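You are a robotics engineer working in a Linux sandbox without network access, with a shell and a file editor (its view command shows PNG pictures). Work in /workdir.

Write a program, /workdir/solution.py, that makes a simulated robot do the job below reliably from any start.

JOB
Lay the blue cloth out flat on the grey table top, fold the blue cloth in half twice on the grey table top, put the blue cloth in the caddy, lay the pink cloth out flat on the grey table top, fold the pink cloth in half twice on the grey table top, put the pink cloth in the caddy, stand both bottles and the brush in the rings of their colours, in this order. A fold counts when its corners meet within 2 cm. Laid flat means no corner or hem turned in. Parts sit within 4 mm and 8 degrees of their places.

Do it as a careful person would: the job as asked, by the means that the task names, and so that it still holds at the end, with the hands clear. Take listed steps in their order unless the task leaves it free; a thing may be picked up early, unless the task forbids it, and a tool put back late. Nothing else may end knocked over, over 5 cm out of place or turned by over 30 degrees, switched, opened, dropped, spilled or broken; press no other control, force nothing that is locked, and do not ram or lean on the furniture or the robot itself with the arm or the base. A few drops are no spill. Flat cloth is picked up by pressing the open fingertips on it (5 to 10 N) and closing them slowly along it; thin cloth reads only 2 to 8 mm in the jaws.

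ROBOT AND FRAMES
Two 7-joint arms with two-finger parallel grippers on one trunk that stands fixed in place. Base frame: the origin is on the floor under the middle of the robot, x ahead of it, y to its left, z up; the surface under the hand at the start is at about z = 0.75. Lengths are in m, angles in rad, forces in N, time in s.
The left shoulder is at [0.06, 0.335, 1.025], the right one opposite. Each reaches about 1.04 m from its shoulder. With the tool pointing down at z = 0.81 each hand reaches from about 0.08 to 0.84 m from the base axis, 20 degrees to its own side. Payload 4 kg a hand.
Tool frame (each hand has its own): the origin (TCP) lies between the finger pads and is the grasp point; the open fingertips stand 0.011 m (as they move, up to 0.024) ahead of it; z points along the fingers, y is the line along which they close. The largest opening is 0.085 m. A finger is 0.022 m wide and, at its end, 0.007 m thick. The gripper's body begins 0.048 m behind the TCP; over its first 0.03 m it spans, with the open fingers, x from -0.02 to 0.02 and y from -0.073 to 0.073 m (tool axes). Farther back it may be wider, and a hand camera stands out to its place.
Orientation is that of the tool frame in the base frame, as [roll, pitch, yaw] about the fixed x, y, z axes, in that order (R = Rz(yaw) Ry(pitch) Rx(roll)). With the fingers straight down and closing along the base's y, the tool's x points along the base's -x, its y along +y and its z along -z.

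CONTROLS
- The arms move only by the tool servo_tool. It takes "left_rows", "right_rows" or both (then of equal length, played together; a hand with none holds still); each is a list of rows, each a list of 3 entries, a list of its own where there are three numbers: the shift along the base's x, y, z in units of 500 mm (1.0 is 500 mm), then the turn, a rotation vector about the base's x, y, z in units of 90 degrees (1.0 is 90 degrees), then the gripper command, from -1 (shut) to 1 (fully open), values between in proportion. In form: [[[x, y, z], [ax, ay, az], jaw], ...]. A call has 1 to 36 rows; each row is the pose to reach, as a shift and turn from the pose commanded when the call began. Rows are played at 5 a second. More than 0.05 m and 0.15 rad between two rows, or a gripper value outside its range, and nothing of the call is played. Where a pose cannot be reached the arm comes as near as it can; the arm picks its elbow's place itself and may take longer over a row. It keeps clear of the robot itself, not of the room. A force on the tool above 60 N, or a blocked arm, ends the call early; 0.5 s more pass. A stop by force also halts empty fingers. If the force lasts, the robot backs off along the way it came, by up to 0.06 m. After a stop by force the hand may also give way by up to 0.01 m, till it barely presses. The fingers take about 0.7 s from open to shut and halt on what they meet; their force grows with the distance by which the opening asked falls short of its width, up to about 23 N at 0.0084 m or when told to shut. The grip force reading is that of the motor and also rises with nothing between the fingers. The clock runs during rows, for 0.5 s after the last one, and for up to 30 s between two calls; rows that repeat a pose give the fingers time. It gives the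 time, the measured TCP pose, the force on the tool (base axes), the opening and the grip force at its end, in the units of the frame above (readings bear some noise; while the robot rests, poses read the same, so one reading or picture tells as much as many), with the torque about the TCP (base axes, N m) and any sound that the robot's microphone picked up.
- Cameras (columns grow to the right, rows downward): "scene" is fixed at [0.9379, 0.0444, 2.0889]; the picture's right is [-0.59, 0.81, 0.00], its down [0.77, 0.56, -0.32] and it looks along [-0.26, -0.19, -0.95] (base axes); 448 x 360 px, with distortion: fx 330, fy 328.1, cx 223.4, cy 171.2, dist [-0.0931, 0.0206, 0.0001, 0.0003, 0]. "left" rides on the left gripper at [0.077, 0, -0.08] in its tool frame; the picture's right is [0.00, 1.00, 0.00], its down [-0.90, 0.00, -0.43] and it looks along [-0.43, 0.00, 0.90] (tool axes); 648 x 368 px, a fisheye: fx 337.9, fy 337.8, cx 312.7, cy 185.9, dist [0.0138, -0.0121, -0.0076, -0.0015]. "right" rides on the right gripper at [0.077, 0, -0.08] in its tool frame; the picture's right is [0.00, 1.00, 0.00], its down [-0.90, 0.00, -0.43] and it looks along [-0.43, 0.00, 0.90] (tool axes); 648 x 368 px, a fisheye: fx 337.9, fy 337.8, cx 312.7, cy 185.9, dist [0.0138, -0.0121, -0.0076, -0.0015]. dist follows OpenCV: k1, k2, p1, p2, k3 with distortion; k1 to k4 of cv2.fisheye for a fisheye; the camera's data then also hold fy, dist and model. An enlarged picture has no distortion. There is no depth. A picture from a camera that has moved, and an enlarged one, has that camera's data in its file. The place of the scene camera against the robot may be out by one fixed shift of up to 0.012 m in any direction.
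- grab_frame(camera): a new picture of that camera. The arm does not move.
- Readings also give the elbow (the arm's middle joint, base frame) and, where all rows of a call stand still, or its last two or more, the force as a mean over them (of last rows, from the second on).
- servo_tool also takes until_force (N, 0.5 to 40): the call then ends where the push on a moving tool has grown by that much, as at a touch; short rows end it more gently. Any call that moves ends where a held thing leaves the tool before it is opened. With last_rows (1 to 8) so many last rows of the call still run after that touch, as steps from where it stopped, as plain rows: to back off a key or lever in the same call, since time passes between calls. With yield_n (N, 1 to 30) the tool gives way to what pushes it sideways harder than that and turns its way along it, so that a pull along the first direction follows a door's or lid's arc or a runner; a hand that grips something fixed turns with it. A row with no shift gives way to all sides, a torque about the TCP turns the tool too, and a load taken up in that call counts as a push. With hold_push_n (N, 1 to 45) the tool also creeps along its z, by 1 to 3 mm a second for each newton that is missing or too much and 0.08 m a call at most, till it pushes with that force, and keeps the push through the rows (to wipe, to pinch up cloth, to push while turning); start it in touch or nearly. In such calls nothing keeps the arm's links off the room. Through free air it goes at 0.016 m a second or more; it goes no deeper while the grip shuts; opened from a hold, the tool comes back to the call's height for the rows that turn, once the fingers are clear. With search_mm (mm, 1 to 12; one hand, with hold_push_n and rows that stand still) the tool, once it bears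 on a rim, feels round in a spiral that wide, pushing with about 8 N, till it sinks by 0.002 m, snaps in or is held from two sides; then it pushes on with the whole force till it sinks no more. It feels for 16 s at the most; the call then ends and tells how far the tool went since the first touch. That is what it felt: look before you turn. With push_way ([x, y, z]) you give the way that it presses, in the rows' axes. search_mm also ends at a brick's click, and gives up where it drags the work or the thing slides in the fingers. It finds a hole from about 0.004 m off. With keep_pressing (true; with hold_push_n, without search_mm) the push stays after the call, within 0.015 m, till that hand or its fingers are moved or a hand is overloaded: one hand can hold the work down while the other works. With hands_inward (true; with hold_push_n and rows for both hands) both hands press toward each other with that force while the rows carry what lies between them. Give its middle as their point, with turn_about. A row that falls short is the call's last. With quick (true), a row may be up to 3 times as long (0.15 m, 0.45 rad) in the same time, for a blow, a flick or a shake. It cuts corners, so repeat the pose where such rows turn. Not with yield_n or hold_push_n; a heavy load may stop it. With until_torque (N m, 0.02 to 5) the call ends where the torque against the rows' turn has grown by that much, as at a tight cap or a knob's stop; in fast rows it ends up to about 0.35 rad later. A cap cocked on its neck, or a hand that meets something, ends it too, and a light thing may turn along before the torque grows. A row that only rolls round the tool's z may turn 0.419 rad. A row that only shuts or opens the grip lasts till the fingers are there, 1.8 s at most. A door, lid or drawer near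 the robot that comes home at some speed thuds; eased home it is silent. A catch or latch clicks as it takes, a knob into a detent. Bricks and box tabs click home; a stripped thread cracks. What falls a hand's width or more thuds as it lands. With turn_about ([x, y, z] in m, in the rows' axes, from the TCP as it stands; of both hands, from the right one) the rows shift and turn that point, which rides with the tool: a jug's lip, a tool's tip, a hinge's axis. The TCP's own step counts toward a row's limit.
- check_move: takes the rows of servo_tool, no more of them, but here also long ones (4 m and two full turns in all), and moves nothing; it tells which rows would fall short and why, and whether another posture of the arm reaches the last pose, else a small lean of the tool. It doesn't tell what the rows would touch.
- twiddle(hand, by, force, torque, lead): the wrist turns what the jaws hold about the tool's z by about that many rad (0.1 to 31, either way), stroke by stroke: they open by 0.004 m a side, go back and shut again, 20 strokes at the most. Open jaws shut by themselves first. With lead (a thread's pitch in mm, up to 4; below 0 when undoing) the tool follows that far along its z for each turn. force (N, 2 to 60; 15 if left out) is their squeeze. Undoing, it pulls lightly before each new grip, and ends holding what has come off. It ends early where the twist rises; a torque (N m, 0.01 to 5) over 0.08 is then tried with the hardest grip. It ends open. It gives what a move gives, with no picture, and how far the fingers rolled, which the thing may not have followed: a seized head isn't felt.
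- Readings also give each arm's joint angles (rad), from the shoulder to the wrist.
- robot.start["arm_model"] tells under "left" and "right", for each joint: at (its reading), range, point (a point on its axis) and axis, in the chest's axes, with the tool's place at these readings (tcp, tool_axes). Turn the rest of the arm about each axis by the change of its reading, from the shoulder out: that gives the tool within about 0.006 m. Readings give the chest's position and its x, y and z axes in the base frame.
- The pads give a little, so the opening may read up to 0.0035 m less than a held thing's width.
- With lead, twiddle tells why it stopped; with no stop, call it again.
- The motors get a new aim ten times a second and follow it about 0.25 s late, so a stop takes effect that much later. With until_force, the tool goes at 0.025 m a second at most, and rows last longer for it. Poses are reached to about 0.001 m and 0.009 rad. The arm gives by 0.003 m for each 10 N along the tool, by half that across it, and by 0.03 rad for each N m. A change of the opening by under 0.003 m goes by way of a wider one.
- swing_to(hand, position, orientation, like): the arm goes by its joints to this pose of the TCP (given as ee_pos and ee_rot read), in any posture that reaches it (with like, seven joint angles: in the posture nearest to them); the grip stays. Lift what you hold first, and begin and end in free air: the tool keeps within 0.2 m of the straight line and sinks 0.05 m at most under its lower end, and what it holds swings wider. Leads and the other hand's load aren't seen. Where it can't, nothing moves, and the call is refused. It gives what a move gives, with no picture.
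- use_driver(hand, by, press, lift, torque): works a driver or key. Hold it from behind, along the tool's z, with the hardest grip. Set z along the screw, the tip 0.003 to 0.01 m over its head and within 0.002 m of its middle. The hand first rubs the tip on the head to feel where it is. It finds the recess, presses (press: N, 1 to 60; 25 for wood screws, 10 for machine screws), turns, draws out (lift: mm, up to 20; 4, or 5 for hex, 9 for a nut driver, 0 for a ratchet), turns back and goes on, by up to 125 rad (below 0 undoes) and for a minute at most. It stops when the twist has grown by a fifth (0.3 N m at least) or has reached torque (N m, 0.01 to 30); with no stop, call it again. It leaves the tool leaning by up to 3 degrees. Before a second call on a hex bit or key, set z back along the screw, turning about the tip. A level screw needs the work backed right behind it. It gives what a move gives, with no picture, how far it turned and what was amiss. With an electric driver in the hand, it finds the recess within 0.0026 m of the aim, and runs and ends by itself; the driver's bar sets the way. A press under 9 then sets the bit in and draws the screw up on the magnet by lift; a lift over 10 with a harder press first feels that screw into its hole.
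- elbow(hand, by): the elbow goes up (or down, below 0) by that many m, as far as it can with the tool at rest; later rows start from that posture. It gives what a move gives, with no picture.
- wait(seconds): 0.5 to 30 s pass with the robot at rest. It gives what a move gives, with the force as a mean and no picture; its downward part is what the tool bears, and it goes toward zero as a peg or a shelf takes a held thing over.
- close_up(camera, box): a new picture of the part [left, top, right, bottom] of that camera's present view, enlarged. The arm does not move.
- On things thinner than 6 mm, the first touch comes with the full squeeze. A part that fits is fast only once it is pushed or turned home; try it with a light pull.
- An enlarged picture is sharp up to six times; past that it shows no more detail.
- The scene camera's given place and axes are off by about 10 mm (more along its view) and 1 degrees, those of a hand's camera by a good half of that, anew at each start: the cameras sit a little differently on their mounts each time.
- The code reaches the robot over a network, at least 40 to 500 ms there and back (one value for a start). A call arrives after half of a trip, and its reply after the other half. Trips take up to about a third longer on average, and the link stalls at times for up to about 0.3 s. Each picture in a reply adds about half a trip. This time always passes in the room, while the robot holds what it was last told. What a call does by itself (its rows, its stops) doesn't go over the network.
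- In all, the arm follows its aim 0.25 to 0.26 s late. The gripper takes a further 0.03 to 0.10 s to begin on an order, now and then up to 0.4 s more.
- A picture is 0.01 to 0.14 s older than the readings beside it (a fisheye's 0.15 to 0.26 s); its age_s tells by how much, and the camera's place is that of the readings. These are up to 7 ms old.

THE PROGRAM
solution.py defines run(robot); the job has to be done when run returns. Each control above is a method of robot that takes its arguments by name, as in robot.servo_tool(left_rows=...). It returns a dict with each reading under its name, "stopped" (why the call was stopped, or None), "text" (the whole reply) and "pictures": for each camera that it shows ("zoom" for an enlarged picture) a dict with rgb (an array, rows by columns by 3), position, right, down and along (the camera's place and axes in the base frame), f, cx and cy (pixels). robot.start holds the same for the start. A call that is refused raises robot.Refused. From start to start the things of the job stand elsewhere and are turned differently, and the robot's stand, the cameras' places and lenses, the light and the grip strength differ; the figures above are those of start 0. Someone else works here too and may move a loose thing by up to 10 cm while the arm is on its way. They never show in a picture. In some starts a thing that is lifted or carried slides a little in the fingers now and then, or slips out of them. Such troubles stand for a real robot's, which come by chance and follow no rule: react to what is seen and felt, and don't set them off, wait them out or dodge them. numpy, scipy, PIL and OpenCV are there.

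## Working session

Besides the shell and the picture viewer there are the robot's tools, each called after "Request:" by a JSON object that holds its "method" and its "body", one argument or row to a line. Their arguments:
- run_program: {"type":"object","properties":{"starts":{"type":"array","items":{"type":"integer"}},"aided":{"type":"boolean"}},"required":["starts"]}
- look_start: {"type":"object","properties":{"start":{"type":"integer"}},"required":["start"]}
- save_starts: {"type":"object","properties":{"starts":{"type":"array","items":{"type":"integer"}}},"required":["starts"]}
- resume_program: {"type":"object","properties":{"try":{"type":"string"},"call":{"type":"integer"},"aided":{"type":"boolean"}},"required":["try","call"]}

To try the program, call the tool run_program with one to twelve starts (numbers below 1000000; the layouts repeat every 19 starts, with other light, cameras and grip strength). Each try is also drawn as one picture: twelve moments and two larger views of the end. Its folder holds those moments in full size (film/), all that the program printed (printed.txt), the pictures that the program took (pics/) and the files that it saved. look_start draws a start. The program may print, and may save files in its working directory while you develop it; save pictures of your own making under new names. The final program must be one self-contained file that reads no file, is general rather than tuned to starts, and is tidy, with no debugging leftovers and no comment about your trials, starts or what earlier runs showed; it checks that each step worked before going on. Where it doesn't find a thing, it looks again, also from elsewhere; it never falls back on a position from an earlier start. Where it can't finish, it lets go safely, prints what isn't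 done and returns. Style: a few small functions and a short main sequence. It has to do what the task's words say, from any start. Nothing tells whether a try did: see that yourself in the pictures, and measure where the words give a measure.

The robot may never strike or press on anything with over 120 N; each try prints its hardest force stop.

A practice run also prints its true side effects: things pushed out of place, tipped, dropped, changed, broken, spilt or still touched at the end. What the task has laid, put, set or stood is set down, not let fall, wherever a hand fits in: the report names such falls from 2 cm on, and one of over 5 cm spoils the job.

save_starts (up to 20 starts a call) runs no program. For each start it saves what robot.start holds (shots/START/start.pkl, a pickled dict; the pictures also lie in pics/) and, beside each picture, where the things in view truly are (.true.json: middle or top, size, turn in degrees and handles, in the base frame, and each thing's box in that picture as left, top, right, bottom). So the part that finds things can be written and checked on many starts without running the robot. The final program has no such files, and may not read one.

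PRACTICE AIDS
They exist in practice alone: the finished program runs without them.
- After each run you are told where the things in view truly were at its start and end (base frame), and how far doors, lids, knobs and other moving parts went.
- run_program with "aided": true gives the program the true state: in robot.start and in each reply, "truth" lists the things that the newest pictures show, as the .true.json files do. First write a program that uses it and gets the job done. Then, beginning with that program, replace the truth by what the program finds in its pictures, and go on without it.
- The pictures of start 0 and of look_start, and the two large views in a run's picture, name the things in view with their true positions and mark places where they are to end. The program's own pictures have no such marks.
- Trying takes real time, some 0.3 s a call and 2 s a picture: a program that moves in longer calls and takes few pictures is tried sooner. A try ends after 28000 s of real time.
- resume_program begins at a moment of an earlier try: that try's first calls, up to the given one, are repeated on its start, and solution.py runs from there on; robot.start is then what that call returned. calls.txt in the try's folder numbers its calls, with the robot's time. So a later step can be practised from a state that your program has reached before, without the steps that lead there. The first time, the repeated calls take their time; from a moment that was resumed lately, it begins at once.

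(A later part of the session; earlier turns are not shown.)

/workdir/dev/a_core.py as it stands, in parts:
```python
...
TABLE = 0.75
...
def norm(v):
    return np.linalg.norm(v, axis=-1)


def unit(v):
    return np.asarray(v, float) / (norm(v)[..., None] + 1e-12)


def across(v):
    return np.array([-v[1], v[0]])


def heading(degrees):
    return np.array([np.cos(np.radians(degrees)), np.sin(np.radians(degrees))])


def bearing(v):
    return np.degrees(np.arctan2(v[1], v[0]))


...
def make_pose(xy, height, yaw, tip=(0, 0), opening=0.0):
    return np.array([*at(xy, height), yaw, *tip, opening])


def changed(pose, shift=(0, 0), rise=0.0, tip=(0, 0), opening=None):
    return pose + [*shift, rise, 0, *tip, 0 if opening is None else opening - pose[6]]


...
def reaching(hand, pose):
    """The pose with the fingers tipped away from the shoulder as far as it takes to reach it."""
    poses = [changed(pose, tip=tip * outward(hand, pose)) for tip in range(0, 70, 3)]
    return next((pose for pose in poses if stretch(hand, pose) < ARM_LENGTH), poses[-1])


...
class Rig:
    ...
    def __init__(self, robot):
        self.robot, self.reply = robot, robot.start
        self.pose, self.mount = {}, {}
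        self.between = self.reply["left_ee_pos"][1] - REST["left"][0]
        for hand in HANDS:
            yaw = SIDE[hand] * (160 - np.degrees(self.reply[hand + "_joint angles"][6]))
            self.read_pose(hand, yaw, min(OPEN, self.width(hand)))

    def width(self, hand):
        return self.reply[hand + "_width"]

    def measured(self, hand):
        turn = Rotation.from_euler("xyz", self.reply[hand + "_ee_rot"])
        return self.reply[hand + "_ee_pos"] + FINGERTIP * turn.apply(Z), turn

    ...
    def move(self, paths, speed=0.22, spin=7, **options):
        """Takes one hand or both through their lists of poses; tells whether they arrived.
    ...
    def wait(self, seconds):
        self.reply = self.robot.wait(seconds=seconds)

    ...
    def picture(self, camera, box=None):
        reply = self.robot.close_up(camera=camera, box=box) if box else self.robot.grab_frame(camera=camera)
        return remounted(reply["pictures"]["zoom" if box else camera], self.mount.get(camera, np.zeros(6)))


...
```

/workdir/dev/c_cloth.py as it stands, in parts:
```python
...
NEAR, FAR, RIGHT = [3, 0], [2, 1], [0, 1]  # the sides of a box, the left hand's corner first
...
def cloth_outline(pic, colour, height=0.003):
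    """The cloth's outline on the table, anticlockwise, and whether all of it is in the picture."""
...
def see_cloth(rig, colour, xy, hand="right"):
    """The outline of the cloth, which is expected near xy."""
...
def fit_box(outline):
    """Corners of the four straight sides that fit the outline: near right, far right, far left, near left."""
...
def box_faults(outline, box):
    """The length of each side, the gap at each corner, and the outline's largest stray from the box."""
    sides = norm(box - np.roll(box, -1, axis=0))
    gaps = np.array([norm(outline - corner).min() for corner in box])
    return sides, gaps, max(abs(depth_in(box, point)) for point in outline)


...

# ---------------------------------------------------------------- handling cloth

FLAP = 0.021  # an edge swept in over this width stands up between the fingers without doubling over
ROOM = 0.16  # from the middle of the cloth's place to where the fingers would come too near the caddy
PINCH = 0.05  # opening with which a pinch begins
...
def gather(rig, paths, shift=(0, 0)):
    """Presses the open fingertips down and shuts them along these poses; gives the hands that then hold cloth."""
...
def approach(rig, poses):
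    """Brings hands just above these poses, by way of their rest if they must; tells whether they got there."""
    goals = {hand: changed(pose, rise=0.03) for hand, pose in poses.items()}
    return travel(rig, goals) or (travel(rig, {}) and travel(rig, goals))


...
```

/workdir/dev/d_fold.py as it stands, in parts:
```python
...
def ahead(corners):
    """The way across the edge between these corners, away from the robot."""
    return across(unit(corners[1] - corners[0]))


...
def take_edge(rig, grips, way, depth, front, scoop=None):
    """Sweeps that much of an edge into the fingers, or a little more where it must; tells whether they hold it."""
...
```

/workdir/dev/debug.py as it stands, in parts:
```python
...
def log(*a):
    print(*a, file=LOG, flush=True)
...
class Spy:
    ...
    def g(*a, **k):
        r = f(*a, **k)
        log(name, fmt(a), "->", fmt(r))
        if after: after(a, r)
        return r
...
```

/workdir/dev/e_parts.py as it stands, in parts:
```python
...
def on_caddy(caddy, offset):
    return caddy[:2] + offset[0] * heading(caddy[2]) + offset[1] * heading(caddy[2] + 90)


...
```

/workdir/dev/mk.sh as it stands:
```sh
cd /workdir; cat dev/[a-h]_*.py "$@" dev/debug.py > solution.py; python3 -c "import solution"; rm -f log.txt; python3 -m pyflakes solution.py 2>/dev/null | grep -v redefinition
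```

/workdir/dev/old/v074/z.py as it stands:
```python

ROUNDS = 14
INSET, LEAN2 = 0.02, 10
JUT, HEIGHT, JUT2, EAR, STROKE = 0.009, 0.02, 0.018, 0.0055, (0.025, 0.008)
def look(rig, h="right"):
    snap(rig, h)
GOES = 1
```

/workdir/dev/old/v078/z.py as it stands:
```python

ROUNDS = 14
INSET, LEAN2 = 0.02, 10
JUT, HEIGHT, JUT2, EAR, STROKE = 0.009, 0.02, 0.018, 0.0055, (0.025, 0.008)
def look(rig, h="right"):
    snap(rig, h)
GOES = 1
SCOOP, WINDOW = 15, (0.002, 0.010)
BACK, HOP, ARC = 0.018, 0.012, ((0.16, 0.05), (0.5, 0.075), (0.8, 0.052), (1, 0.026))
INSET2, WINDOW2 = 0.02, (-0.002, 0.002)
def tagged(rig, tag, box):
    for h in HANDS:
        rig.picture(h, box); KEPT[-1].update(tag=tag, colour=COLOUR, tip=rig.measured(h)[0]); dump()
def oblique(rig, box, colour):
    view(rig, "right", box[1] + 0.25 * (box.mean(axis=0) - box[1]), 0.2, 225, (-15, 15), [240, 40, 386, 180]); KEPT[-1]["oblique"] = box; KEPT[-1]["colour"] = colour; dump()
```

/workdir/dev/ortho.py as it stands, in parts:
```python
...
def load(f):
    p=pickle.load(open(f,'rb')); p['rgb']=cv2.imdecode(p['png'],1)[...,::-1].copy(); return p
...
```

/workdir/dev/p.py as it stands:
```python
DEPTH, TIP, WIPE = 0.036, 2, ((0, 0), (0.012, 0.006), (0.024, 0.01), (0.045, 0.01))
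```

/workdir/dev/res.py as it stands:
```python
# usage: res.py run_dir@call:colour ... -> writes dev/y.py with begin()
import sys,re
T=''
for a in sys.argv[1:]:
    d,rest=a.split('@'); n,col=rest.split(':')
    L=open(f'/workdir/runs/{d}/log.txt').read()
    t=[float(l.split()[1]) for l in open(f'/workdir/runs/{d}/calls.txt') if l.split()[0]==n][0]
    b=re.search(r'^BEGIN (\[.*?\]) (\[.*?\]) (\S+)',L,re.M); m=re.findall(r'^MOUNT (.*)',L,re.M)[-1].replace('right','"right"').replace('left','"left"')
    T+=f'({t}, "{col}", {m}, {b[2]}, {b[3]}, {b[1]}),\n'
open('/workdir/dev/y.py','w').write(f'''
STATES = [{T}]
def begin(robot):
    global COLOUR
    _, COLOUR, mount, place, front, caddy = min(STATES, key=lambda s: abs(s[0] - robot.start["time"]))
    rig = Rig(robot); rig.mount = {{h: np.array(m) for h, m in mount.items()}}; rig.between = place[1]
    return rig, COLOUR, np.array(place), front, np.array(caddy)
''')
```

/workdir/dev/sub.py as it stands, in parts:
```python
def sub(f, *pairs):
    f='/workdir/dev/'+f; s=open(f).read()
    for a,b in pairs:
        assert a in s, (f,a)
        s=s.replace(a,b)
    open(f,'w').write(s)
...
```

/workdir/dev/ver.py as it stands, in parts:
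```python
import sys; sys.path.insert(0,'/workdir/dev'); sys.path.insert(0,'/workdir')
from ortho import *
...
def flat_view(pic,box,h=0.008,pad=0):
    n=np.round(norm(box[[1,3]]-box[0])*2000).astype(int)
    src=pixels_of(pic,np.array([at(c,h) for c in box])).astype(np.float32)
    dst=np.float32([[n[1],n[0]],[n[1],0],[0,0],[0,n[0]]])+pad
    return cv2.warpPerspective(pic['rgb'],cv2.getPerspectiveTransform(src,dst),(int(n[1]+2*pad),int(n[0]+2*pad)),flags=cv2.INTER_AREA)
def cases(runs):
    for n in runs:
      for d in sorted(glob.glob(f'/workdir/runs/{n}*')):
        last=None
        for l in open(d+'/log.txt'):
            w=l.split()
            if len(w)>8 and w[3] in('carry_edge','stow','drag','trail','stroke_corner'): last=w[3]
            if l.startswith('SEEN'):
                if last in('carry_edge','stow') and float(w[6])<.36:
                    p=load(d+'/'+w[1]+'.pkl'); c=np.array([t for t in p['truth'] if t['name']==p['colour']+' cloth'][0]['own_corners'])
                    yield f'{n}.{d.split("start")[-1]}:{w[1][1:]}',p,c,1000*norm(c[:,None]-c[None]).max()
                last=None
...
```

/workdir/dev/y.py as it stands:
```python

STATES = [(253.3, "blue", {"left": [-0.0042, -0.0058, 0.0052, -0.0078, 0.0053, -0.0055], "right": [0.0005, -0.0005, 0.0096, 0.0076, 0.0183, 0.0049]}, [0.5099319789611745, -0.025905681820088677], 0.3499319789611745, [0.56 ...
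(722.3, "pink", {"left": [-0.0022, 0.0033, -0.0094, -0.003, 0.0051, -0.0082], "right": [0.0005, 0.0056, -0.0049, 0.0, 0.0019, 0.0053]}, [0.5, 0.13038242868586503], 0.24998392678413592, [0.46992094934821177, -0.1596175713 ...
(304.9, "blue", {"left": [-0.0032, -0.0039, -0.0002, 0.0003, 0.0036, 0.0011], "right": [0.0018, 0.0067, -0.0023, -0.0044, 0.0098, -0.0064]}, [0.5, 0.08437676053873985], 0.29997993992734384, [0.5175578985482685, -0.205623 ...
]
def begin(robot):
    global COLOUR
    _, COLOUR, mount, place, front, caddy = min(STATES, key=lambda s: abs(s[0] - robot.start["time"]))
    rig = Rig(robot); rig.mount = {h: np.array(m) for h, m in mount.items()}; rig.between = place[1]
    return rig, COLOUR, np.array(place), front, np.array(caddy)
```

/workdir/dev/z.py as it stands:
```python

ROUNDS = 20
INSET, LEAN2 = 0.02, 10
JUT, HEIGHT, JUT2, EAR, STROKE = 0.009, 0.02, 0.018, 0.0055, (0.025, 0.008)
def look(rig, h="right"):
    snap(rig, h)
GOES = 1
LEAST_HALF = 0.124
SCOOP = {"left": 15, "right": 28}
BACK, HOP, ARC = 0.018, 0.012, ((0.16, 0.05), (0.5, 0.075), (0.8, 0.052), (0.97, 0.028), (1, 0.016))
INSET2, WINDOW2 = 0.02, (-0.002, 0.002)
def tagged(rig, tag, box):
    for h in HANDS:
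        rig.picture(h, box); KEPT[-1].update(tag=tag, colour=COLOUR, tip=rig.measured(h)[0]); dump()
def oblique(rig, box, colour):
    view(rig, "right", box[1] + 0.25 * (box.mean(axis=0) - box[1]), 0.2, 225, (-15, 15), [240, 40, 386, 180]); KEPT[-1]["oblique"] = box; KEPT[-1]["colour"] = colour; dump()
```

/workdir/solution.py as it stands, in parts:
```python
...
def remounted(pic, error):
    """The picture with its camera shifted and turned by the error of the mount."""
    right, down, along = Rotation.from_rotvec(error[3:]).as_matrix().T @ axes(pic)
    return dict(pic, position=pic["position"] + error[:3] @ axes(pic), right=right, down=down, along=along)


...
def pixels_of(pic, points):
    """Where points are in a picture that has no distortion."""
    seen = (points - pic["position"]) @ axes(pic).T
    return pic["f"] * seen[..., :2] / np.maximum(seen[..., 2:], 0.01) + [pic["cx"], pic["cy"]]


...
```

```bash
cd /workdir; for c in 074_start5:071 074_start9:055 078_start0:127 078_start0:087 078_start4:084 078_start11:094 078_start1:081 078_start9:066 078_start3:085 079_start25:098 079_start30:048; do echo $c $(grep -B14 "SEEN k${c#*:}" runs/${c%:*}/log.txt | grep -c "gather.*NOTOK") $(grep -B16 "SEEN k${c#*:}" runs/${c%:*}/log.txt | grep "NOTE jut\|WIDTHS") $(grep -B14 "SEEN k${c#*:}" runs/${c%:*}/log.txt | grep "peek" | cut -d' ' -f4-| tr -d ' ' | sed 's/0\.//g'); done; grep -h "gather right.* -[89][0-9] .*NOTOK" runs/07[48]*/log.txt | wc -l
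python3 dev/res.py 079_start35@226:blue 079_start22@214:blue
cat > dev/x.py <<'EOF'

def stow(rig, caddy, along):
    start = rig.pose["right"][:2] + [0.012, 0]
    stations = ((0.16, 0.06, 10), (0.06, 0.055, 15), (-0.025, 0.035, 20), (-0.04, 0.014, 20))
    path = [*(make_pose(start + [0.085, 0] - 0.085 * heading(turn), 0.055, turn - 90) for turn in range(0, 91, 10)),
            *(make_pose(on_caddy(caddy, (along, side)), height, caddy[2], (0, tip)) for side, height, tip in stations)]
    look(rig)
    for part in (path[:1], path[1:10], path[10:11], path[11:12], path[12:13], path[13:]):
        rig.move({"right": [reaching("right", pose) for pose in part]}, speed=0.1); rig.wait(0.5); rig.picture("right"); look(rig)
    pose = changed(rig.pose["right"], (0, -0.008), opening=0.03)
    rig.move({"right": [pose, pose, pose, changed(pose, (0, -0.012), 0.02), changed(pose, rise=0.06)]}, speed=0.05); rig.wait(0.5); rig.picture("right"); look(rig)

def look(rig):
    r = rig.robot.grab_frame(camera="right"); c = np.array([t["own_corners"] for t in r["truth"] if t["name"] == COLOUR + " cloth"][0])
    p = rig.measured("right")[0]; y = rig.pose["right"][3]
    print([[round(1000 * (q - p)[:2] @ heading(y)), round(1000 * (q - p)[:2] @ heading(y - 90)), round(1000 * (q - p)[2])] for q in c], rig.width("right"))

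def run(robot):
    rig, colour, place, front, caddy = begin(robot)
    box = fit_box(see_cloth(rig, colour, np.array([front + 0.05, 0.06]))); way = ahead(box[NEAR])
    grip = make_pose(box[NEAR].mean(axis=0), 0, bearing(way) - 90)
    take_edge(rig, {"right": grip}, way, front + 0.01 - grip[0], front, 27.5)
    stow(rig, caddy, 0.079)
EOF
sh dev/mk.sh dev/z.py dev/y.py dev/x.py
```

```text
074_start5:071 1 NOTE jut 20 19 WIDTHS [0.0033] [[[507,-263,773],[469,-233,754],[508,-27,76],[509,-261,77]]][442,-255,764]
074_start9:055 0 NOTE jut 19 19 WIDTHS [0.0111] [[[553,-378,774],[521,-365,754],[554,-363,788],[548,-361,765]]][494,-354,763]
078_start0:127 0 NOTE jut 17 18 WIDTHS [0.0032] [[[715,-41,76],[714,-4,757],[715,-427,773],[709,-42,789]]][652,-405,764]
078_start0:087 0 NOTE jut 18 18 WIDTHS [0.0023] [[[714,-415,768],[71,-414,784],[71,-403,792],[646,-273,757]]][651,-404,764]
078_start4:084 0 NOTE jut 19 19 WIDTHS [0.0025] [[[666,-351,781],[673,-362,766],[676,-355,764],[65,-235,755]]][604,-353,763]
078_start11:094 0 NOTE jut 18 21 WIDTHS [0.0027] [[[652,-425,778],[64,-405,755],[65,-415,76],[675,-414,765]]][602,-403,764]
078_start1:081 0 NOTE jut 16 15 WIDTHS [0.0027] [[[663,-371,77],[645,-376,784],[662,-367,762],[665,-361,759]]][602,-355,765]
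078_start9:066 0 NOTE jut 16 18 WIDTHS [0.0027] [[[717,-371,776],[716,-362,767],[721,-359,759],[706,-365,789]]][652,-353,763]
078_start3:085 0 NOTE jut 21 19 WIDTHS [0.0028] [[[717,-263,764],[713,-267,787],[719,-271,78],[718,-261,764]]][65,-253,765]
079_start25:098 0 NOTE jut 18 21 WIDTHS [0.0021]
079_start30:048 0 NOTE jut 18 15 WIDTHS [0.0026]
10
```

Request:
{"method": "resume_program", "body": {
  "try": "079_start35",
  "call": 226,
  "aided": true
}}

```text
start 35: the program ran to its end; ended at 470 s after 36 calls; force stops 0; side effects: none; picture: runs/080_start35/film.png
truly, at the start (base frame, m): blue cloth middle [0.509, 0.434, 0.771], its own corners [[0.515, 0.445, 0.751], [0.514, 0.364, 0.754], [0.488, 0.458, 0.79], [0.587, 0.515, 0.751]], 27% lying open; grey table top top [0.8, 0.1, 0.75], turned 90.0 degrees; caddy top [0.622, -0.165, 0.754], turned -90.0 degrees; pink cloth middle [0.743, 0.467, 0.765], its own corners [[0.669, 0.495, 0.751], [0.732, 0.445, 0.751], [0.868, 0.434, 0.751], [0.806, 0.519, 0.753]], 26% lying open; spray bottle middle [0.497, -0.366, 0.81], turned -149.0 degrees; polish bottle middle [0.756, -0.383, 0.795], turned 154.0 degrees; dusting brush middle [0.595, -0.387, 0.798], turned 62.0 degrees; panel caddy middle [0.622, -0.188, 0.77], turned -90.0 degrees
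truly, at the end (base frame, m): blue cloth middle [0.678, -0.148, 0.763], its own corners [[0.744, -0.201, 0.755], [0.753, -0.229, 0.755], [0.747, -0.231, 0.759], [0.591, -0.125, 0.769]], 32% lying open; grey table top top [0.8, 0.1, 0.75], turned 90.0 degrees; caddy top [0.622, -0.165, 0.754], turned -90.0 degrees; pink cloth middle [0.669, 0.49, 0.761], its own corners [[0.658, 0.556, 0.751], [0.731, 0.471, 0.753], [0.804, 0.522, 0.752], [0.651, 0.502, 0.751]], 27% lying open; spray bottle middle [0.497, -0.366, 0.81], turned -149.0 degrees; polish bottle middle [0.756, -0.383, 0.795], turned 154.0 degrees; dusting brush middle [0.595, -0.387, 0.798], turned 62.0 degrees; panel caddy middle [0.622, -0.188, 0.77], turned -90.0 degrees
[[45, 25, 5], [61, 8, 32], [57, 6, 33], [56, 37, -22]] 0.0026
[[48, 22, 1], [62, 4, 29], [59, 2, 31], [57, 50, -61]] 0.0026
[[38, 34, -2], [51, 32, 19], [53, 18, 26], [-52, 51, -53]] 0.0026
[[34, 35, -6], [54, 30, 15], [53, 20, 23], [-144, 71, -58]] 0.0026
[[42, 7, -19], [60, 21, 15], [56, 19, 23], [-145, -34, -55]] 0.0026
[[41, 8, -20], [59, 24, 12], [55, 21, 21], [-106, -130, 24]] 0.0026
[[48, 2, -10], [60, 22, 14], [56, 21, 21], [-101, -73, 4]] 0.0026
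[[51, -6, -70], [60, 22, -70], [54, 24, -66], [-103, -81, -56]] 0.0305
```

```bash
cd /workdir; cat > dev/x.py <<'EOF'

def look(rig, h=None):
    r = rig.robot.close_up(camera="right", box=[193, 100, 433, 340]); c = np.array([t["own_corners"] for t in r["truth"] if t["name"] == COLOUR + " cloth"][0])
    cv2.imwrite("p%03dr.png" % rig.robot.n, r["pictures"]["zoom"]["rgb"][..., ::-1])
    p = rig.measured("right")[0]; y = rig.pose["right"][3]
    print(*["%.0f,%.0f,%.0f" % (1000 * (q - p)[:2] @ heading(y), 1000 * (q - p)[:2] @ heading(y - 90), 1000 * (q - p)[2]) for q in c], rig.width("right"))

def run(robot):
    rig, colour, place, front, caddy = begin(robot)
    box = fit_box(see_cloth(rig, colour, np.array([front + 0.05, 0.06]))); way = ahead(box[NEAR])
    grip = make_pose(box[NEAR].mean(axis=0) + OFF * across(way), 0, bearing(way) - 90); depth = front + C - grip[0]; clamp = changed(grip, depth * way)
    def pose(reach, tilt):
        opening = reach / heading(tilt)[0]
        return changed(clamp, -reach / 2 * way, -opening / 2 * heading(tilt)[1], tilt * way, opening)
    steps = [(depth + 0.006, TILT)] + [(r, TILT) for r in np.linspace(depth + 0.006, C + 0.003, 10)] + list(np.linspace((C + 0.003, TILT), (C, OVER), 9))[1:] + [(C / 2, OVER / 2), (0, 0), (0, 0)]
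    path = [pose(*s) for s in steps]
    approach(rig, {"right": path[0]}); gather(rig, {"right": path}, 0.012 * way); look(rig)
    stow(rig, caddy, 0.079 - OFF); look(rig)
EOF
cat > dev/v.sh <<'EOF'
cd /workdir; echo "
$1" > dev/p.py; sh dev/mk.sh dev/z.py dev/p.py dev/y.py dev/x.py
EOF
sh dev/v.sh "TILT, C, OVER, OFF = 42, 0.010, 0, 0"
```

```text
(no output)
```

Request:
{"method": "resume_program", "body": {
  "try": "079_start35",
  "call": 226,
  "aided": true
}}

```text
start 35: the program ran to its end; ended at 458 s after 12 calls; force stops 0; side effects: none; picture: runs/081_start35/film.png
truly, at the start (base frame, m): blue cloth middle [0.509, 0.434, 0.771], its own corners [[0.515, 0.445, 0.751], [0.514, 0.364, 0.754], [0.488, 0.458, 0.79], [0.587, 0.515, 0.751]], 27% lying open; grey table top top [0.8, 0.1, 0.75], turned 90.0 degrees; caddy top [0.622, -0.165, 0.754], turned -90.0 degrees; pink cloth middle [0.743, 0.467, 0.765], its own corners [[0.669, 0.495, 0.751], [0.732, 0.445, 0.751], [0.868, 0.434, 0.751], [0.806, 0.519, 0.753]], 26% lying open; spray bottle middle [0.497, -0.366, 0.81], turned -149.0 degrees; polish bottle middle [0.756, -0.383, 0.795], turned 154.0 degrees; dusting brush middle [0.595, -0.387, 0.798], turned 62.0 degrees; panel caddy middle [0.622, -0.188, 0.77], turned -90.0 degrees
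truly, at the end (base frame, m): blue cloth middle [0.694, -0.158, 0.757], its own corners [[0.761, -0.215, 0.755], [0.758, -0.224, 0.755], [0.753, -0.225, 0.757], [0.759, -0.216, 0.755]], 26% lying open; grey table top top [0.8, 0.1, 0.75], turned 90.0 degrees; caddy top [0.622, -0.165, 0.754], turned -90.0 degrees; pink cloth middle [0.669, 0.49, 0.761], its own corners [[0.658, 0.556, 0.751], [0.731, 0.471, 0.753], [0.804, 0.522, 0.752], [0.651, 0.502, 0.751]], 27% lying open; spray bottle middle [0.497, -0.366, 0.81], turned -149.0 degrees; polish bottle middle [0.756, -0.383, 0.795], turned 154.0 degrees; dusting brush middle [0.595, -0.387, 0.798], turned 62.0 degrees; panel caddy middle [0.622, -0.188, 0.77], turned -90.0 degrees
61,20,7 65,12,18 62,7,22 61,23,4 0.003
67,8,-69 65,17,-69 60,18,-67 65,9,-69 0.0299
```

```bash
cd /workdir; sh dev/v.sh "TILT, C, OVER, OFF = 27.5, 0.018, -12, 0"
```

```text
(no output)
```

Request:
{"method": "resume_program", "body": {
  "try": "079_start35",
  "call": 226,
  "aided": true
}}

```text
start 35: the program ran to its end; ended at 457 s after 12 calls; force stops 0; side effects: none; picture: runs/082_start35/film.png
truly, at the start (base frame, m): blue cloth middle [0.509, 0.434, 0.771], its own corners [[0.515, 0.445, 0.751], [0.514, 0.364, 0.754], [0.488, 0.458, 0.79], [0.587, 0.515, 0.751]], 27% lying open; grey table top top [0.8, 0.1, 0.75], turned 90.0 degrees; caddy top [0.622, -0.165, 0.754], turned -90.0 degrees; pink cloth middle [0.743, 0.467, 0.765], its own corners [[0.669, 0.495, 0.751], [0.732, 0.445, 0.751], [0.868, 0.434, 0.751], [0.806, 0.519, 0.753]], 26% lying open; spray bottle middle [0.497, -0.366, 0.81], turned -149.0 degrees; polish bottle middle [0.756, -0.383, 0.795], turned 154.0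 degrees; dusting brush middle [0.595, -0.387, 0.798], turned 62.0 degrees; panel caddy middle [0.622, -0.188, 0.77], turned -90.0 degrees
truly, at the end (base frame, m): blue cloth middle [0.692, -0.161, 0.757], its own corners [[0.753, -0.224, 0.756], [0.754, -0.225, 0.756], [0.75, -0.225, 0.76], [0.749, -0.224, 0.755]], 25% lying open; grey table top top [0.8, 0.1, 0.75], turned 90.0 degrees; caddy top [0.622, -0.165, 0.754], turned -90.0 degrees; pink cloth middle [0.669, 0.49, 0.761], its own corners [[0.658, 0.556, 0.751], [0.731, 0.471, 0.753], [0.804, 0.522, 0.752], [0.651, 0.502, 0.751]], 27% lying open; spray bottle middle [0.497, -0.366, 0.81], turned -149.0 degrees; polish bottle middle [0.756, -0.383, 0.795], turned 154.0 degrees; dusting brush middle [0.595, -0.387, 0.798], turned 62.0 degrees; panel caddy middle [0.622, -0.188, 0.77], turned -90.0 degrees
55,20,19 59,7,28 56,-3,29 52,22,16 0.0036
60,18,-68 61,19,-68 57,19,-64 56,18,-69 0.0305
```

```bash
cd /workdir; sh dev/v.sh "TILT, C, OVER, OFF = 42, 0.016, 0, -0.012"
```

```text
(no output)
```

Request:
{"method": "resume_program", "body": {
  "try": "079_start35",
  "call": 226,
  "aided": true
}}

```text
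start 35: the program ran to its end; ended at 457 s after 12 calls; force stops 0; side effects: none; picture: runs/083_start35/film.png
truly, at the start (base frame, m): blue cloth middle [0.509, 0.434, 0.771], its own corners [[0.515, 0.445, 0.751], [0.514, 0.364, 0.754], [0.488, 0.458, 0.79], [0.587, 0.515, 0.751]], 27% lying open; grey table top top [0.8, 0.1, 0.75], turned 90.0 degrees; caddy top [0.622, -0.165, 0.754], turned -90.0 degrees; pink cloth middle [0.743, 0.467, 0.765], its own corners [[0.669, 0.495, 0.751], [0.732, 0.445, 0.751], [0.868, 0.434, 0.751], [0.806, 0.519, 0.753]], 26% lying open; spray bottle middle [0.497, -0.366, 0.81], turned -149.0 degrees; polish bottle middle [0.756, -0.383, 0.795], turned 154.0 degrees; dusting brush middle [0.595, -0.387, 0.798], turned 62.0 degrees; panel caddy middle [0.622, -0.188, 0.77], turned -90.0 degrees
truly, at the end (base frame, m): blue cloth middle [0.696, -0.154, 0.757], its own corners [[0.762, -0.208, 0.755], [0.756, -0.226, 0.756], [0.749, -0.228, 0.759], [0.758, -0.212, 0.755]], 27% lying open; grey table top top [0.8, 0.1, 0.75], turned 90.0 degrees; caddy top [0.622, -0.165, 0.754], turned -90.0 degrees; pink cloth middle [0.669, 0.49, 0.761], its own corners [[0.658, 0.556, 0.751], [0.731, 0.471, 0.753], [0.804, 0.522, 0.752], [0.651, 0.502, 0.751]], 27% lying open; spray bottle middle [0.497, -0.366, 0.81], turned -149.0 degrees; polish bottle middle [0.756, -0.383, 0.795], turned 154.0 degrees; dusting brush middle [0.595, -0.387, 0.798], turned 62.0 degrees; panel caddy middle [0.622, -0.188, 0.77], turned -90.0 degrees
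53,12,6 53,4,26 48,1,28 50,16,6 0.0026
57,1,-69 51,19,-68 44,21,-65 53,5,-69 0.0301
```

```bash
cd /workdir; python3 - <<'EOF'
import cv2,glob,numpy as np
R=[]
for r in ('081','082','083'):
    R.append(np.vstack([cv2.resize(cv2.convertScaleAbs(cv2.imread(f),alpha=1.4),(330,330),interpolation=cv2.INTER_AREA) for f in sorted(glob.glob(f'runs/{r}_start35/p*r.png'))]))
cv2.imwrite('pics/m.png',np.hstack(R))
EOF
grep -h "gather right" runs/08[123]*/log.txt | cut -c1-150
```

```text
   #5 t=438 w6 gather right 0.393 0.068 0.734 -90 42 -0 0.046 miss 1 w 0.0459 F [0.4, -0.3, 1.5] q 0.9 1.0 -0.6 2.0 1.7 1.2 -1.1 elb -0.06  
   #6 t=443 w23 gather right 0.410 0.068 0.752 -90 0 0 0.000 miss 5 w 0.0079 F [-2.8, 0.2, 9.2] q 0.3 1.1 -1.0 1.5 1.0 1.1 0.0 elb -0.21  
   #7 t=445 w27 gather right 0.422 0.068 0.772 -90 0 0 0.000 miss 7 w 0.003 F [0.7, 0.4, 0.2] q 0.3 1.1 -1.0 1.5 0.9 1.1 0.1 elb -0.22  
   #5 t=438 w5 gather right 0.397 0.068 0.738 -90 27 -0 0.047 miss 1 w 0.0475 F [0.2, -0.2, 0.7] q 0.5 1.1 -1.0 1.9 1.6 1.3 -0.8 elb -0.15  
   #6 t=443 w24 gather right 0.418 0.068 0.752 -90 0 0 0.000 miss 4 w 0.0036 F [-1.6, 0.6, 7.9] q 0.3 1.2 -1.2 1.5 1.1 1.2 -0.0 elb -0.23  
   #7 t=444 w27 gather right 0.430 0.068 0.772 -90 0 0 0.000 miss 5 w 0.0036 F [0.6, 0.6, 0.0] q 0.3 1.2 -1.2 1.4 1.1 1.3 0.0 elb -0.23  
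   #5 t=438 w5 gather right 0.396 0.056 0.730 -90 42 -0 0.054 miss 1 w 0.0545 F [-0.1, -1.1, 2.7] q 0.9 1.0 -0.5 2.0 1.7 1.1 -1.2 elb -0.05  
   #6 t=443 w26 gather right 0.416 0.056 0.752 -90 0 0 0.000 miss 5 w 0.0026 F [-2.2, 0.0, 9.9] q 0.3 1.1 -0.9 1.5 0.9 1.0 0.1 elb -0.22  
   #7 t=444 w30 gather right 0.428 0.056 0.772 -90 0 0 0.000 miss 7 w 0.0026 F [0.1, -1.4, 0.2] q 0.3 1.0 -0.9 1.5 0.9 1.1 0.1 elb -0.22  
```

View /workdir/pics/m.png

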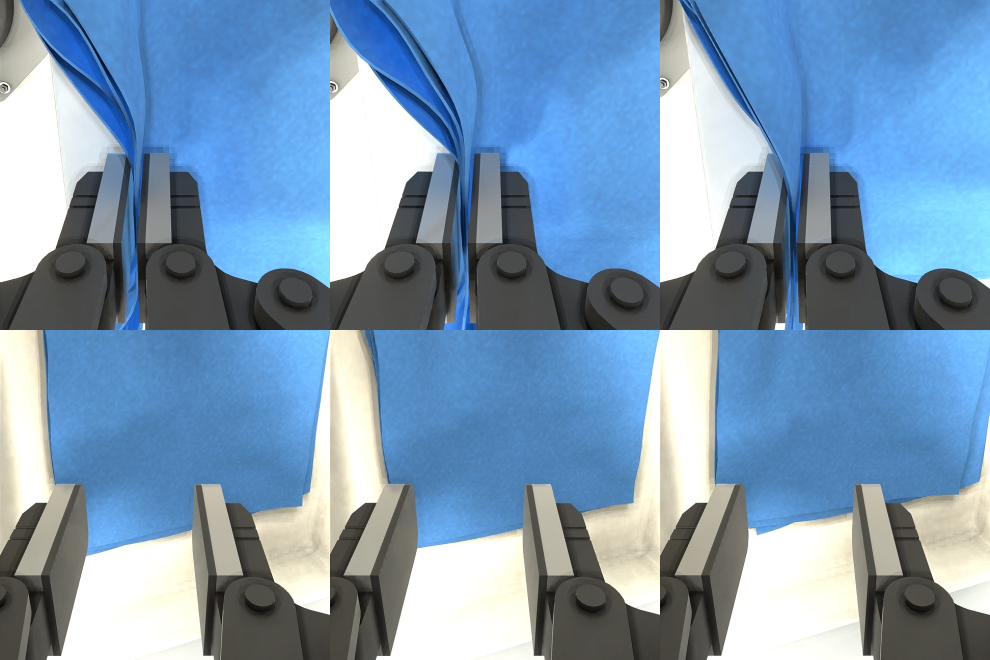

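```bash
cd /workdir; cat > dev/ver3.py <<'EOF'
from ver import *
R=[]
for n in sys.argv[1:]:
  for d in sorted(glob.glob(f'/workdir/runs/{n}*')):
    last=None
    for l in open(d+'/log.txt'):
        w=l.split()
        if len(w)>8 and w[3] in('carry_edge','stow','drag','trail','stroke_corner'): last=w[3]
        if l.startswith('SEEN'):
            if last in('carry_edge','stroke_corner') and .45<float(w[6])<.6:
                p=load(d+'/'+w[1]+'.pkl'); c=np.array([t for t in p['truth'] if t['name']==p['colour']+' cloth'][0]['own_corners'])
                o,_=cloth_outline(p,p['colour']); box=fit_box(o); s,g,st=box_faults(o,box); M=flat_view(p,box,0.003,10)
                for i in (1,2):
                    mine=c[norm(c[:,:2]-box[i])<0.1]
                    if len(mine)!=2: continue
                    m=np.ascontiguousarray(M[:140,:140] if i==2 else M[:140,::-1][:,:140])
                    sh=np.log(m.sum(axis=2)+10.); e=(cv2.GaussianBlur(sh,(0,0),3.7)-cv2.GaussianBlur(sh,(0,0),1.2))[10:,10:]
                    def best(e,r,A): return 100*max(cv2.filter2D(e,-1,k/k.sum(),borderType=0).max() for k in (cv2.ellipse(np.zeros((41,41)),(20,20),(r,0),a,0,360,1) for a in A))
                    R.append((1000*norm(mine[0]-mine[1]),f'{n[1:]}.{d.split("start")[-1]}:{int(w[1][1:])}',1000*(s[0 if i==1 else 2]-.13),1000*g[i],best(e[30:,30:],20,range(0,180,6)),best(e[6:70,6:70],14,range(115,156,5)),1000*(s[1]-.26),m))
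            last=None
R.sort(key=lambda r:-r[0]); ims=[]
for r in R[:33]+sorted(R[50:],key=lambda r:-r[5])[:11]:
    m=r[-1][...,::-1]; m=cv2.convertScaleAbs(m,alpha=min(2,125/m.mean()))
    cv2.putText(m,r[1]+' %.0f'%r[0],(8,134),0,0.42,(0,255,0),1); cv2.putText(m,'%.0f %.0f|%.0f %.0f|%.0f'%r[2:7],(8,118),0,0.42,(0,255,0),1); ims.append(m)
cv2.imwrite('/workdir/pics/m.png',np.vstack([np.hstack(ims[i:i+11]) for i in range(0,len(ims),11)]))
G=np.array([r[2:7] for r in R if r[0]<16]); print(len(R),len(G),np.percentile(G,[1,5,50,90,97,99],axis=0).round(1))
EOF
cd dev; python3 ver3.py 074 078 079; cd ..; grep -B3 -A2 leant runs/079_start21/log.txt | cut -c1-170
```

```text
212 173 [[-10.    0.2   0.7   0.7  -4.6]
 [ -5.2   0.4   0.8   0.7  -2.6]
 [  0.5   1.5   1.    1.1   4.3]
 [  3.2   5.    1.6   4.8   8.1]
 [  5.1   6.1   2.6   9.1  10.2]
 [  6.1   7.6   3.3  17.   12.3]]
SEEN k024 #114 t=224 blue cover 0.87 [[241, 260, 214, 256], [4, 2, 8, 1], 21] [[0.472, -0.012, 0.761], [0.244, -0.04, 0.751], [0.243, 0.22, 0.756], [0.483, 0.185, 0.755]]
NOTE jut -1 0 hid -3
NOTE square
  SOUND the right forearm leant on something, up to 15 N
   #115 t=228 w445 travel left 0.246 0.200 0.781 270 10 15 0.034 miss 2 w 0.0344 F [0.3, 0.0, -0.2] q 1.2 0.5 0.3 2.5 0.5 0.4 -3.0 elb 0.15  
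   #115 t=228 w445 travel right 0.245 -0.016 0.776 -270 14 2 0.034 miss 2 w 0.0335 F [-0.7, 0.0, 1.6] q 1.9 0.7 0.9 2.3 -0.8 0.4 -2.0 elb -0.08  
```

View /workdir/pics/m.png

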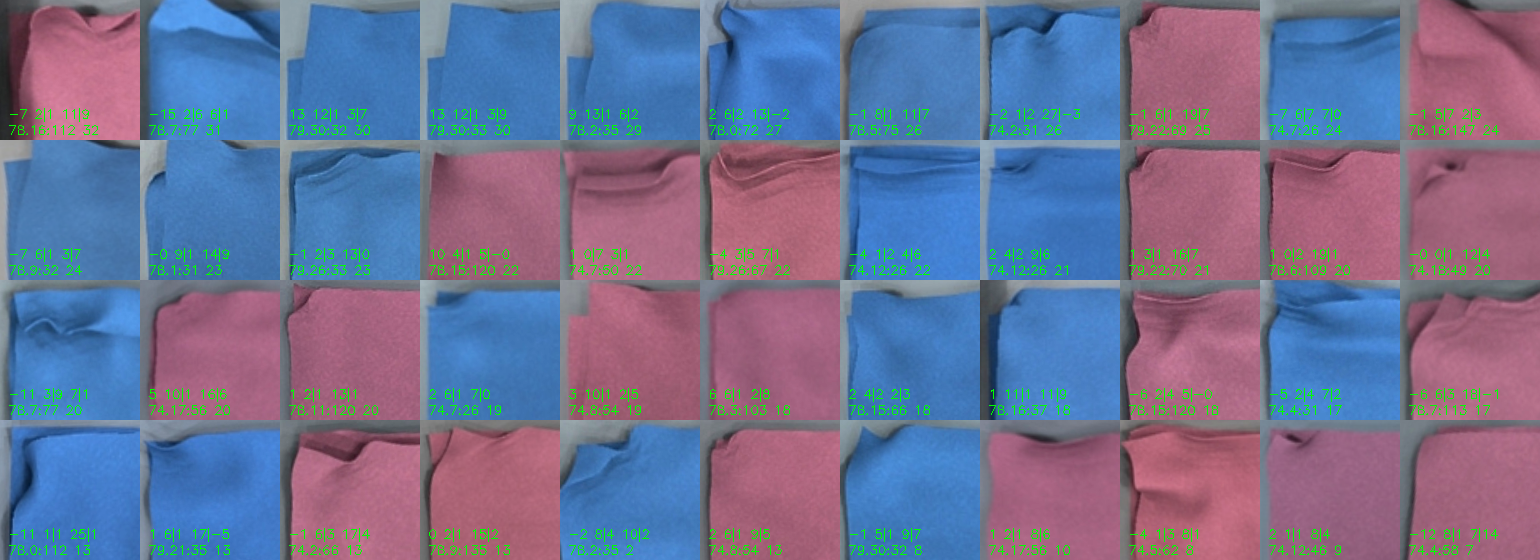

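```bash
cd /workdir; cat > /tmp/e3.py <<'EOF'
import sys; sys.path.insert(0,'/workdir/dev')
from sub import *
sub('a_core.py',("""        return remounted(reply["pictures"]["zoom" if box else camera], self.mount.get(camera, np.zeros(6)))
""","""        self.last_picture = remounted(reply["pictures"]["zoom" if box else camera], self.mount.get(camera, np.zeros(6)))
        return self.last_picture
"""),("self.pose, self.mount = {}, {}","self.pose, self.mount, self.last_picture = {}, {}, None"))
sub('c_cloth.py',("""

# ---------------------------------------------------------------- handling cloth
""",'''

def shading(pic, box, i):
    """How much darker than its surroundings the cloth is, from a corner of its box inward in steps of half a mm."""
    grid = box[i] + np.indices((130, 130)).T @ unit(box[[i - 1, i - 3]] - box[i]) / 2000
    pixels = pixels_of(pic, np.insert(grid, 2, TABLE + 0.003, axis=2)).astype(np.float32)
    light = np.log(cv2.remap(pic["rgb"], pixels, None, cv2.INTER_LINEAR).sum(axis=2) + 10.0)
    return cv2.GaussianBlur(light, (0, 0), 3.7) - cv2.GaussianBlur(light, (0, 0), 1.2)


def darkest_line(shade, length, angles):
    lines = [cv2.ellipse(np.zeros((41, 41)), (20, 20), (length // 2, 0), angle, 0, 360, 1) for angle in angles]
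    return max(cv2.filter2D(shade, -1, line / line.sum(), borderType=cv2.BORDER_CONSTANT).max() for line in lines)


def parting(pic, outline, i):
    """How far the layers part at a corner of a folded cloth, 1 being too far: by a notch, a hem set back or an ear."""
    box = fit_box(outline)
    shade = shading(pic, box, i)
    signs = (norm(outline - box[i]).min() / 0.0095, darkest_line(shade[29:, 29:], 40, range(0, 180, 6)) / 0.038,
             darkest_line(shade[6:70, 6:70], 28, range(115, 156, 5)) / 0.11)
    log("NOTE p%d" % i, *np.round(signs, 1)); global SIGNS; SIGNS = signs  # dbg
    return max(signs)


# ---------------------------------------------------------------- handling cloth
'''))
EOF
python3 /tmp/e3.py; sh dev/mk.sh dev/z.py dev/m_main.py; cat > dev/ver4.py <<'EOF'
from ver import *
import solution as S
R=[]
for name,p,c,sp in cases(sys.argv[1:]):
    o,_=cloth_outline(p,p['colour']); box=fit_box(o); s,g,st=box_faults(o,box)
    if np.abs(s-.13).max()>.03: continue
    parting(p,o,1); R.append((sp,name,*(1000*(s-.13)),*S.SIGNS))
R.sort(reverse=True)
print(*['%.0f:%.1f/%.1f/%.1f'%(r[0],*r[6:]) for r in R if r[0]>19 or max(r[6:])>.9])
EOF
cd dev; python3 ver4.py 074 078 079
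```

```text
147:0.2/1.5/0.1 144:0.3/2.3/0.1 132:1.1/2.7/0.7 130:0.1/0.3/0.1 125:0.2/1.4/0.1 76:0.6/2.3/0.4 75:0.7/4.2/0.5 54:0.3/0.2/0.1 39:1.6/1.0/0.4 39:0.5/0.7/0.4 37:0.1/2.2/0.5 36:1.0/1.4/0.5 36:0.5/0.3/0.1 35:0.5/0.3/0.1 34:0.4/0.4/0.2 34:0.5/0.6/0.2 32:0.6/1.7/0.8 31:0.9/2.1/0.2 30:0.4/0.4/0.4 28:0.3/0.2/0.3 27:0.3/0.3/0.2 27:0.2/0.3/0.1 26:1.3/0.2/1.5 26:0.6/0.4/0.3 26:0.7/1.3/0.3 25:0.1/0.3/0.5 25:0.1/1.4/0.2 24:0.6/0.2/0.3 24:1.2/0.3/1.2 24:0.5/0.3/0.4 24:0.6/1.7/0.9 24:0.1/0.3/0.1 23:0.7/0.2/0.2 23:0.6/0.6/0.3 23:0.4/0.3/1.4 23:0.5/0.4/0.4 23:0.8/0.3/0.6 22:0.1/0.4/0.3 22:1.2/1.0/0.6 22:0.4/0.4/0.6 21:0.6/0.2/0.3 21:0.6/0.2/0.5 21:0.8/3.5/0.8 21:0.2/0.3/0.4 21:0.7/0.2/0.3 21:0.5/0.3/0.7 21:0.5/0.2/0.8 21:0.6/0.5/0.2 21:0.6/1.0/0.3 21:0.7/0.3/0.6 21:0.6/0.2/0.4 20:0.6/0.2/0.3 20:0.4/0.3/0.3 20:0.9/0.6/0.5 20:0.4/0.3/0.3 20:0.3/0.2/0.1 19:0.5/0.4/0.6 19:0.9/0.2/0.4 19:0.3/0.2/0.1 19:0.5/0.4/0.5 19:1.2/0.3/0.8 18:0.1/2.4/0.4 15:1.0/0.2/0.4 15:1.1/0.2/0.2 13:1.0/0.3/0.5 10:0.2/1.7/0.4 10:0.6/1.3/0.7
```

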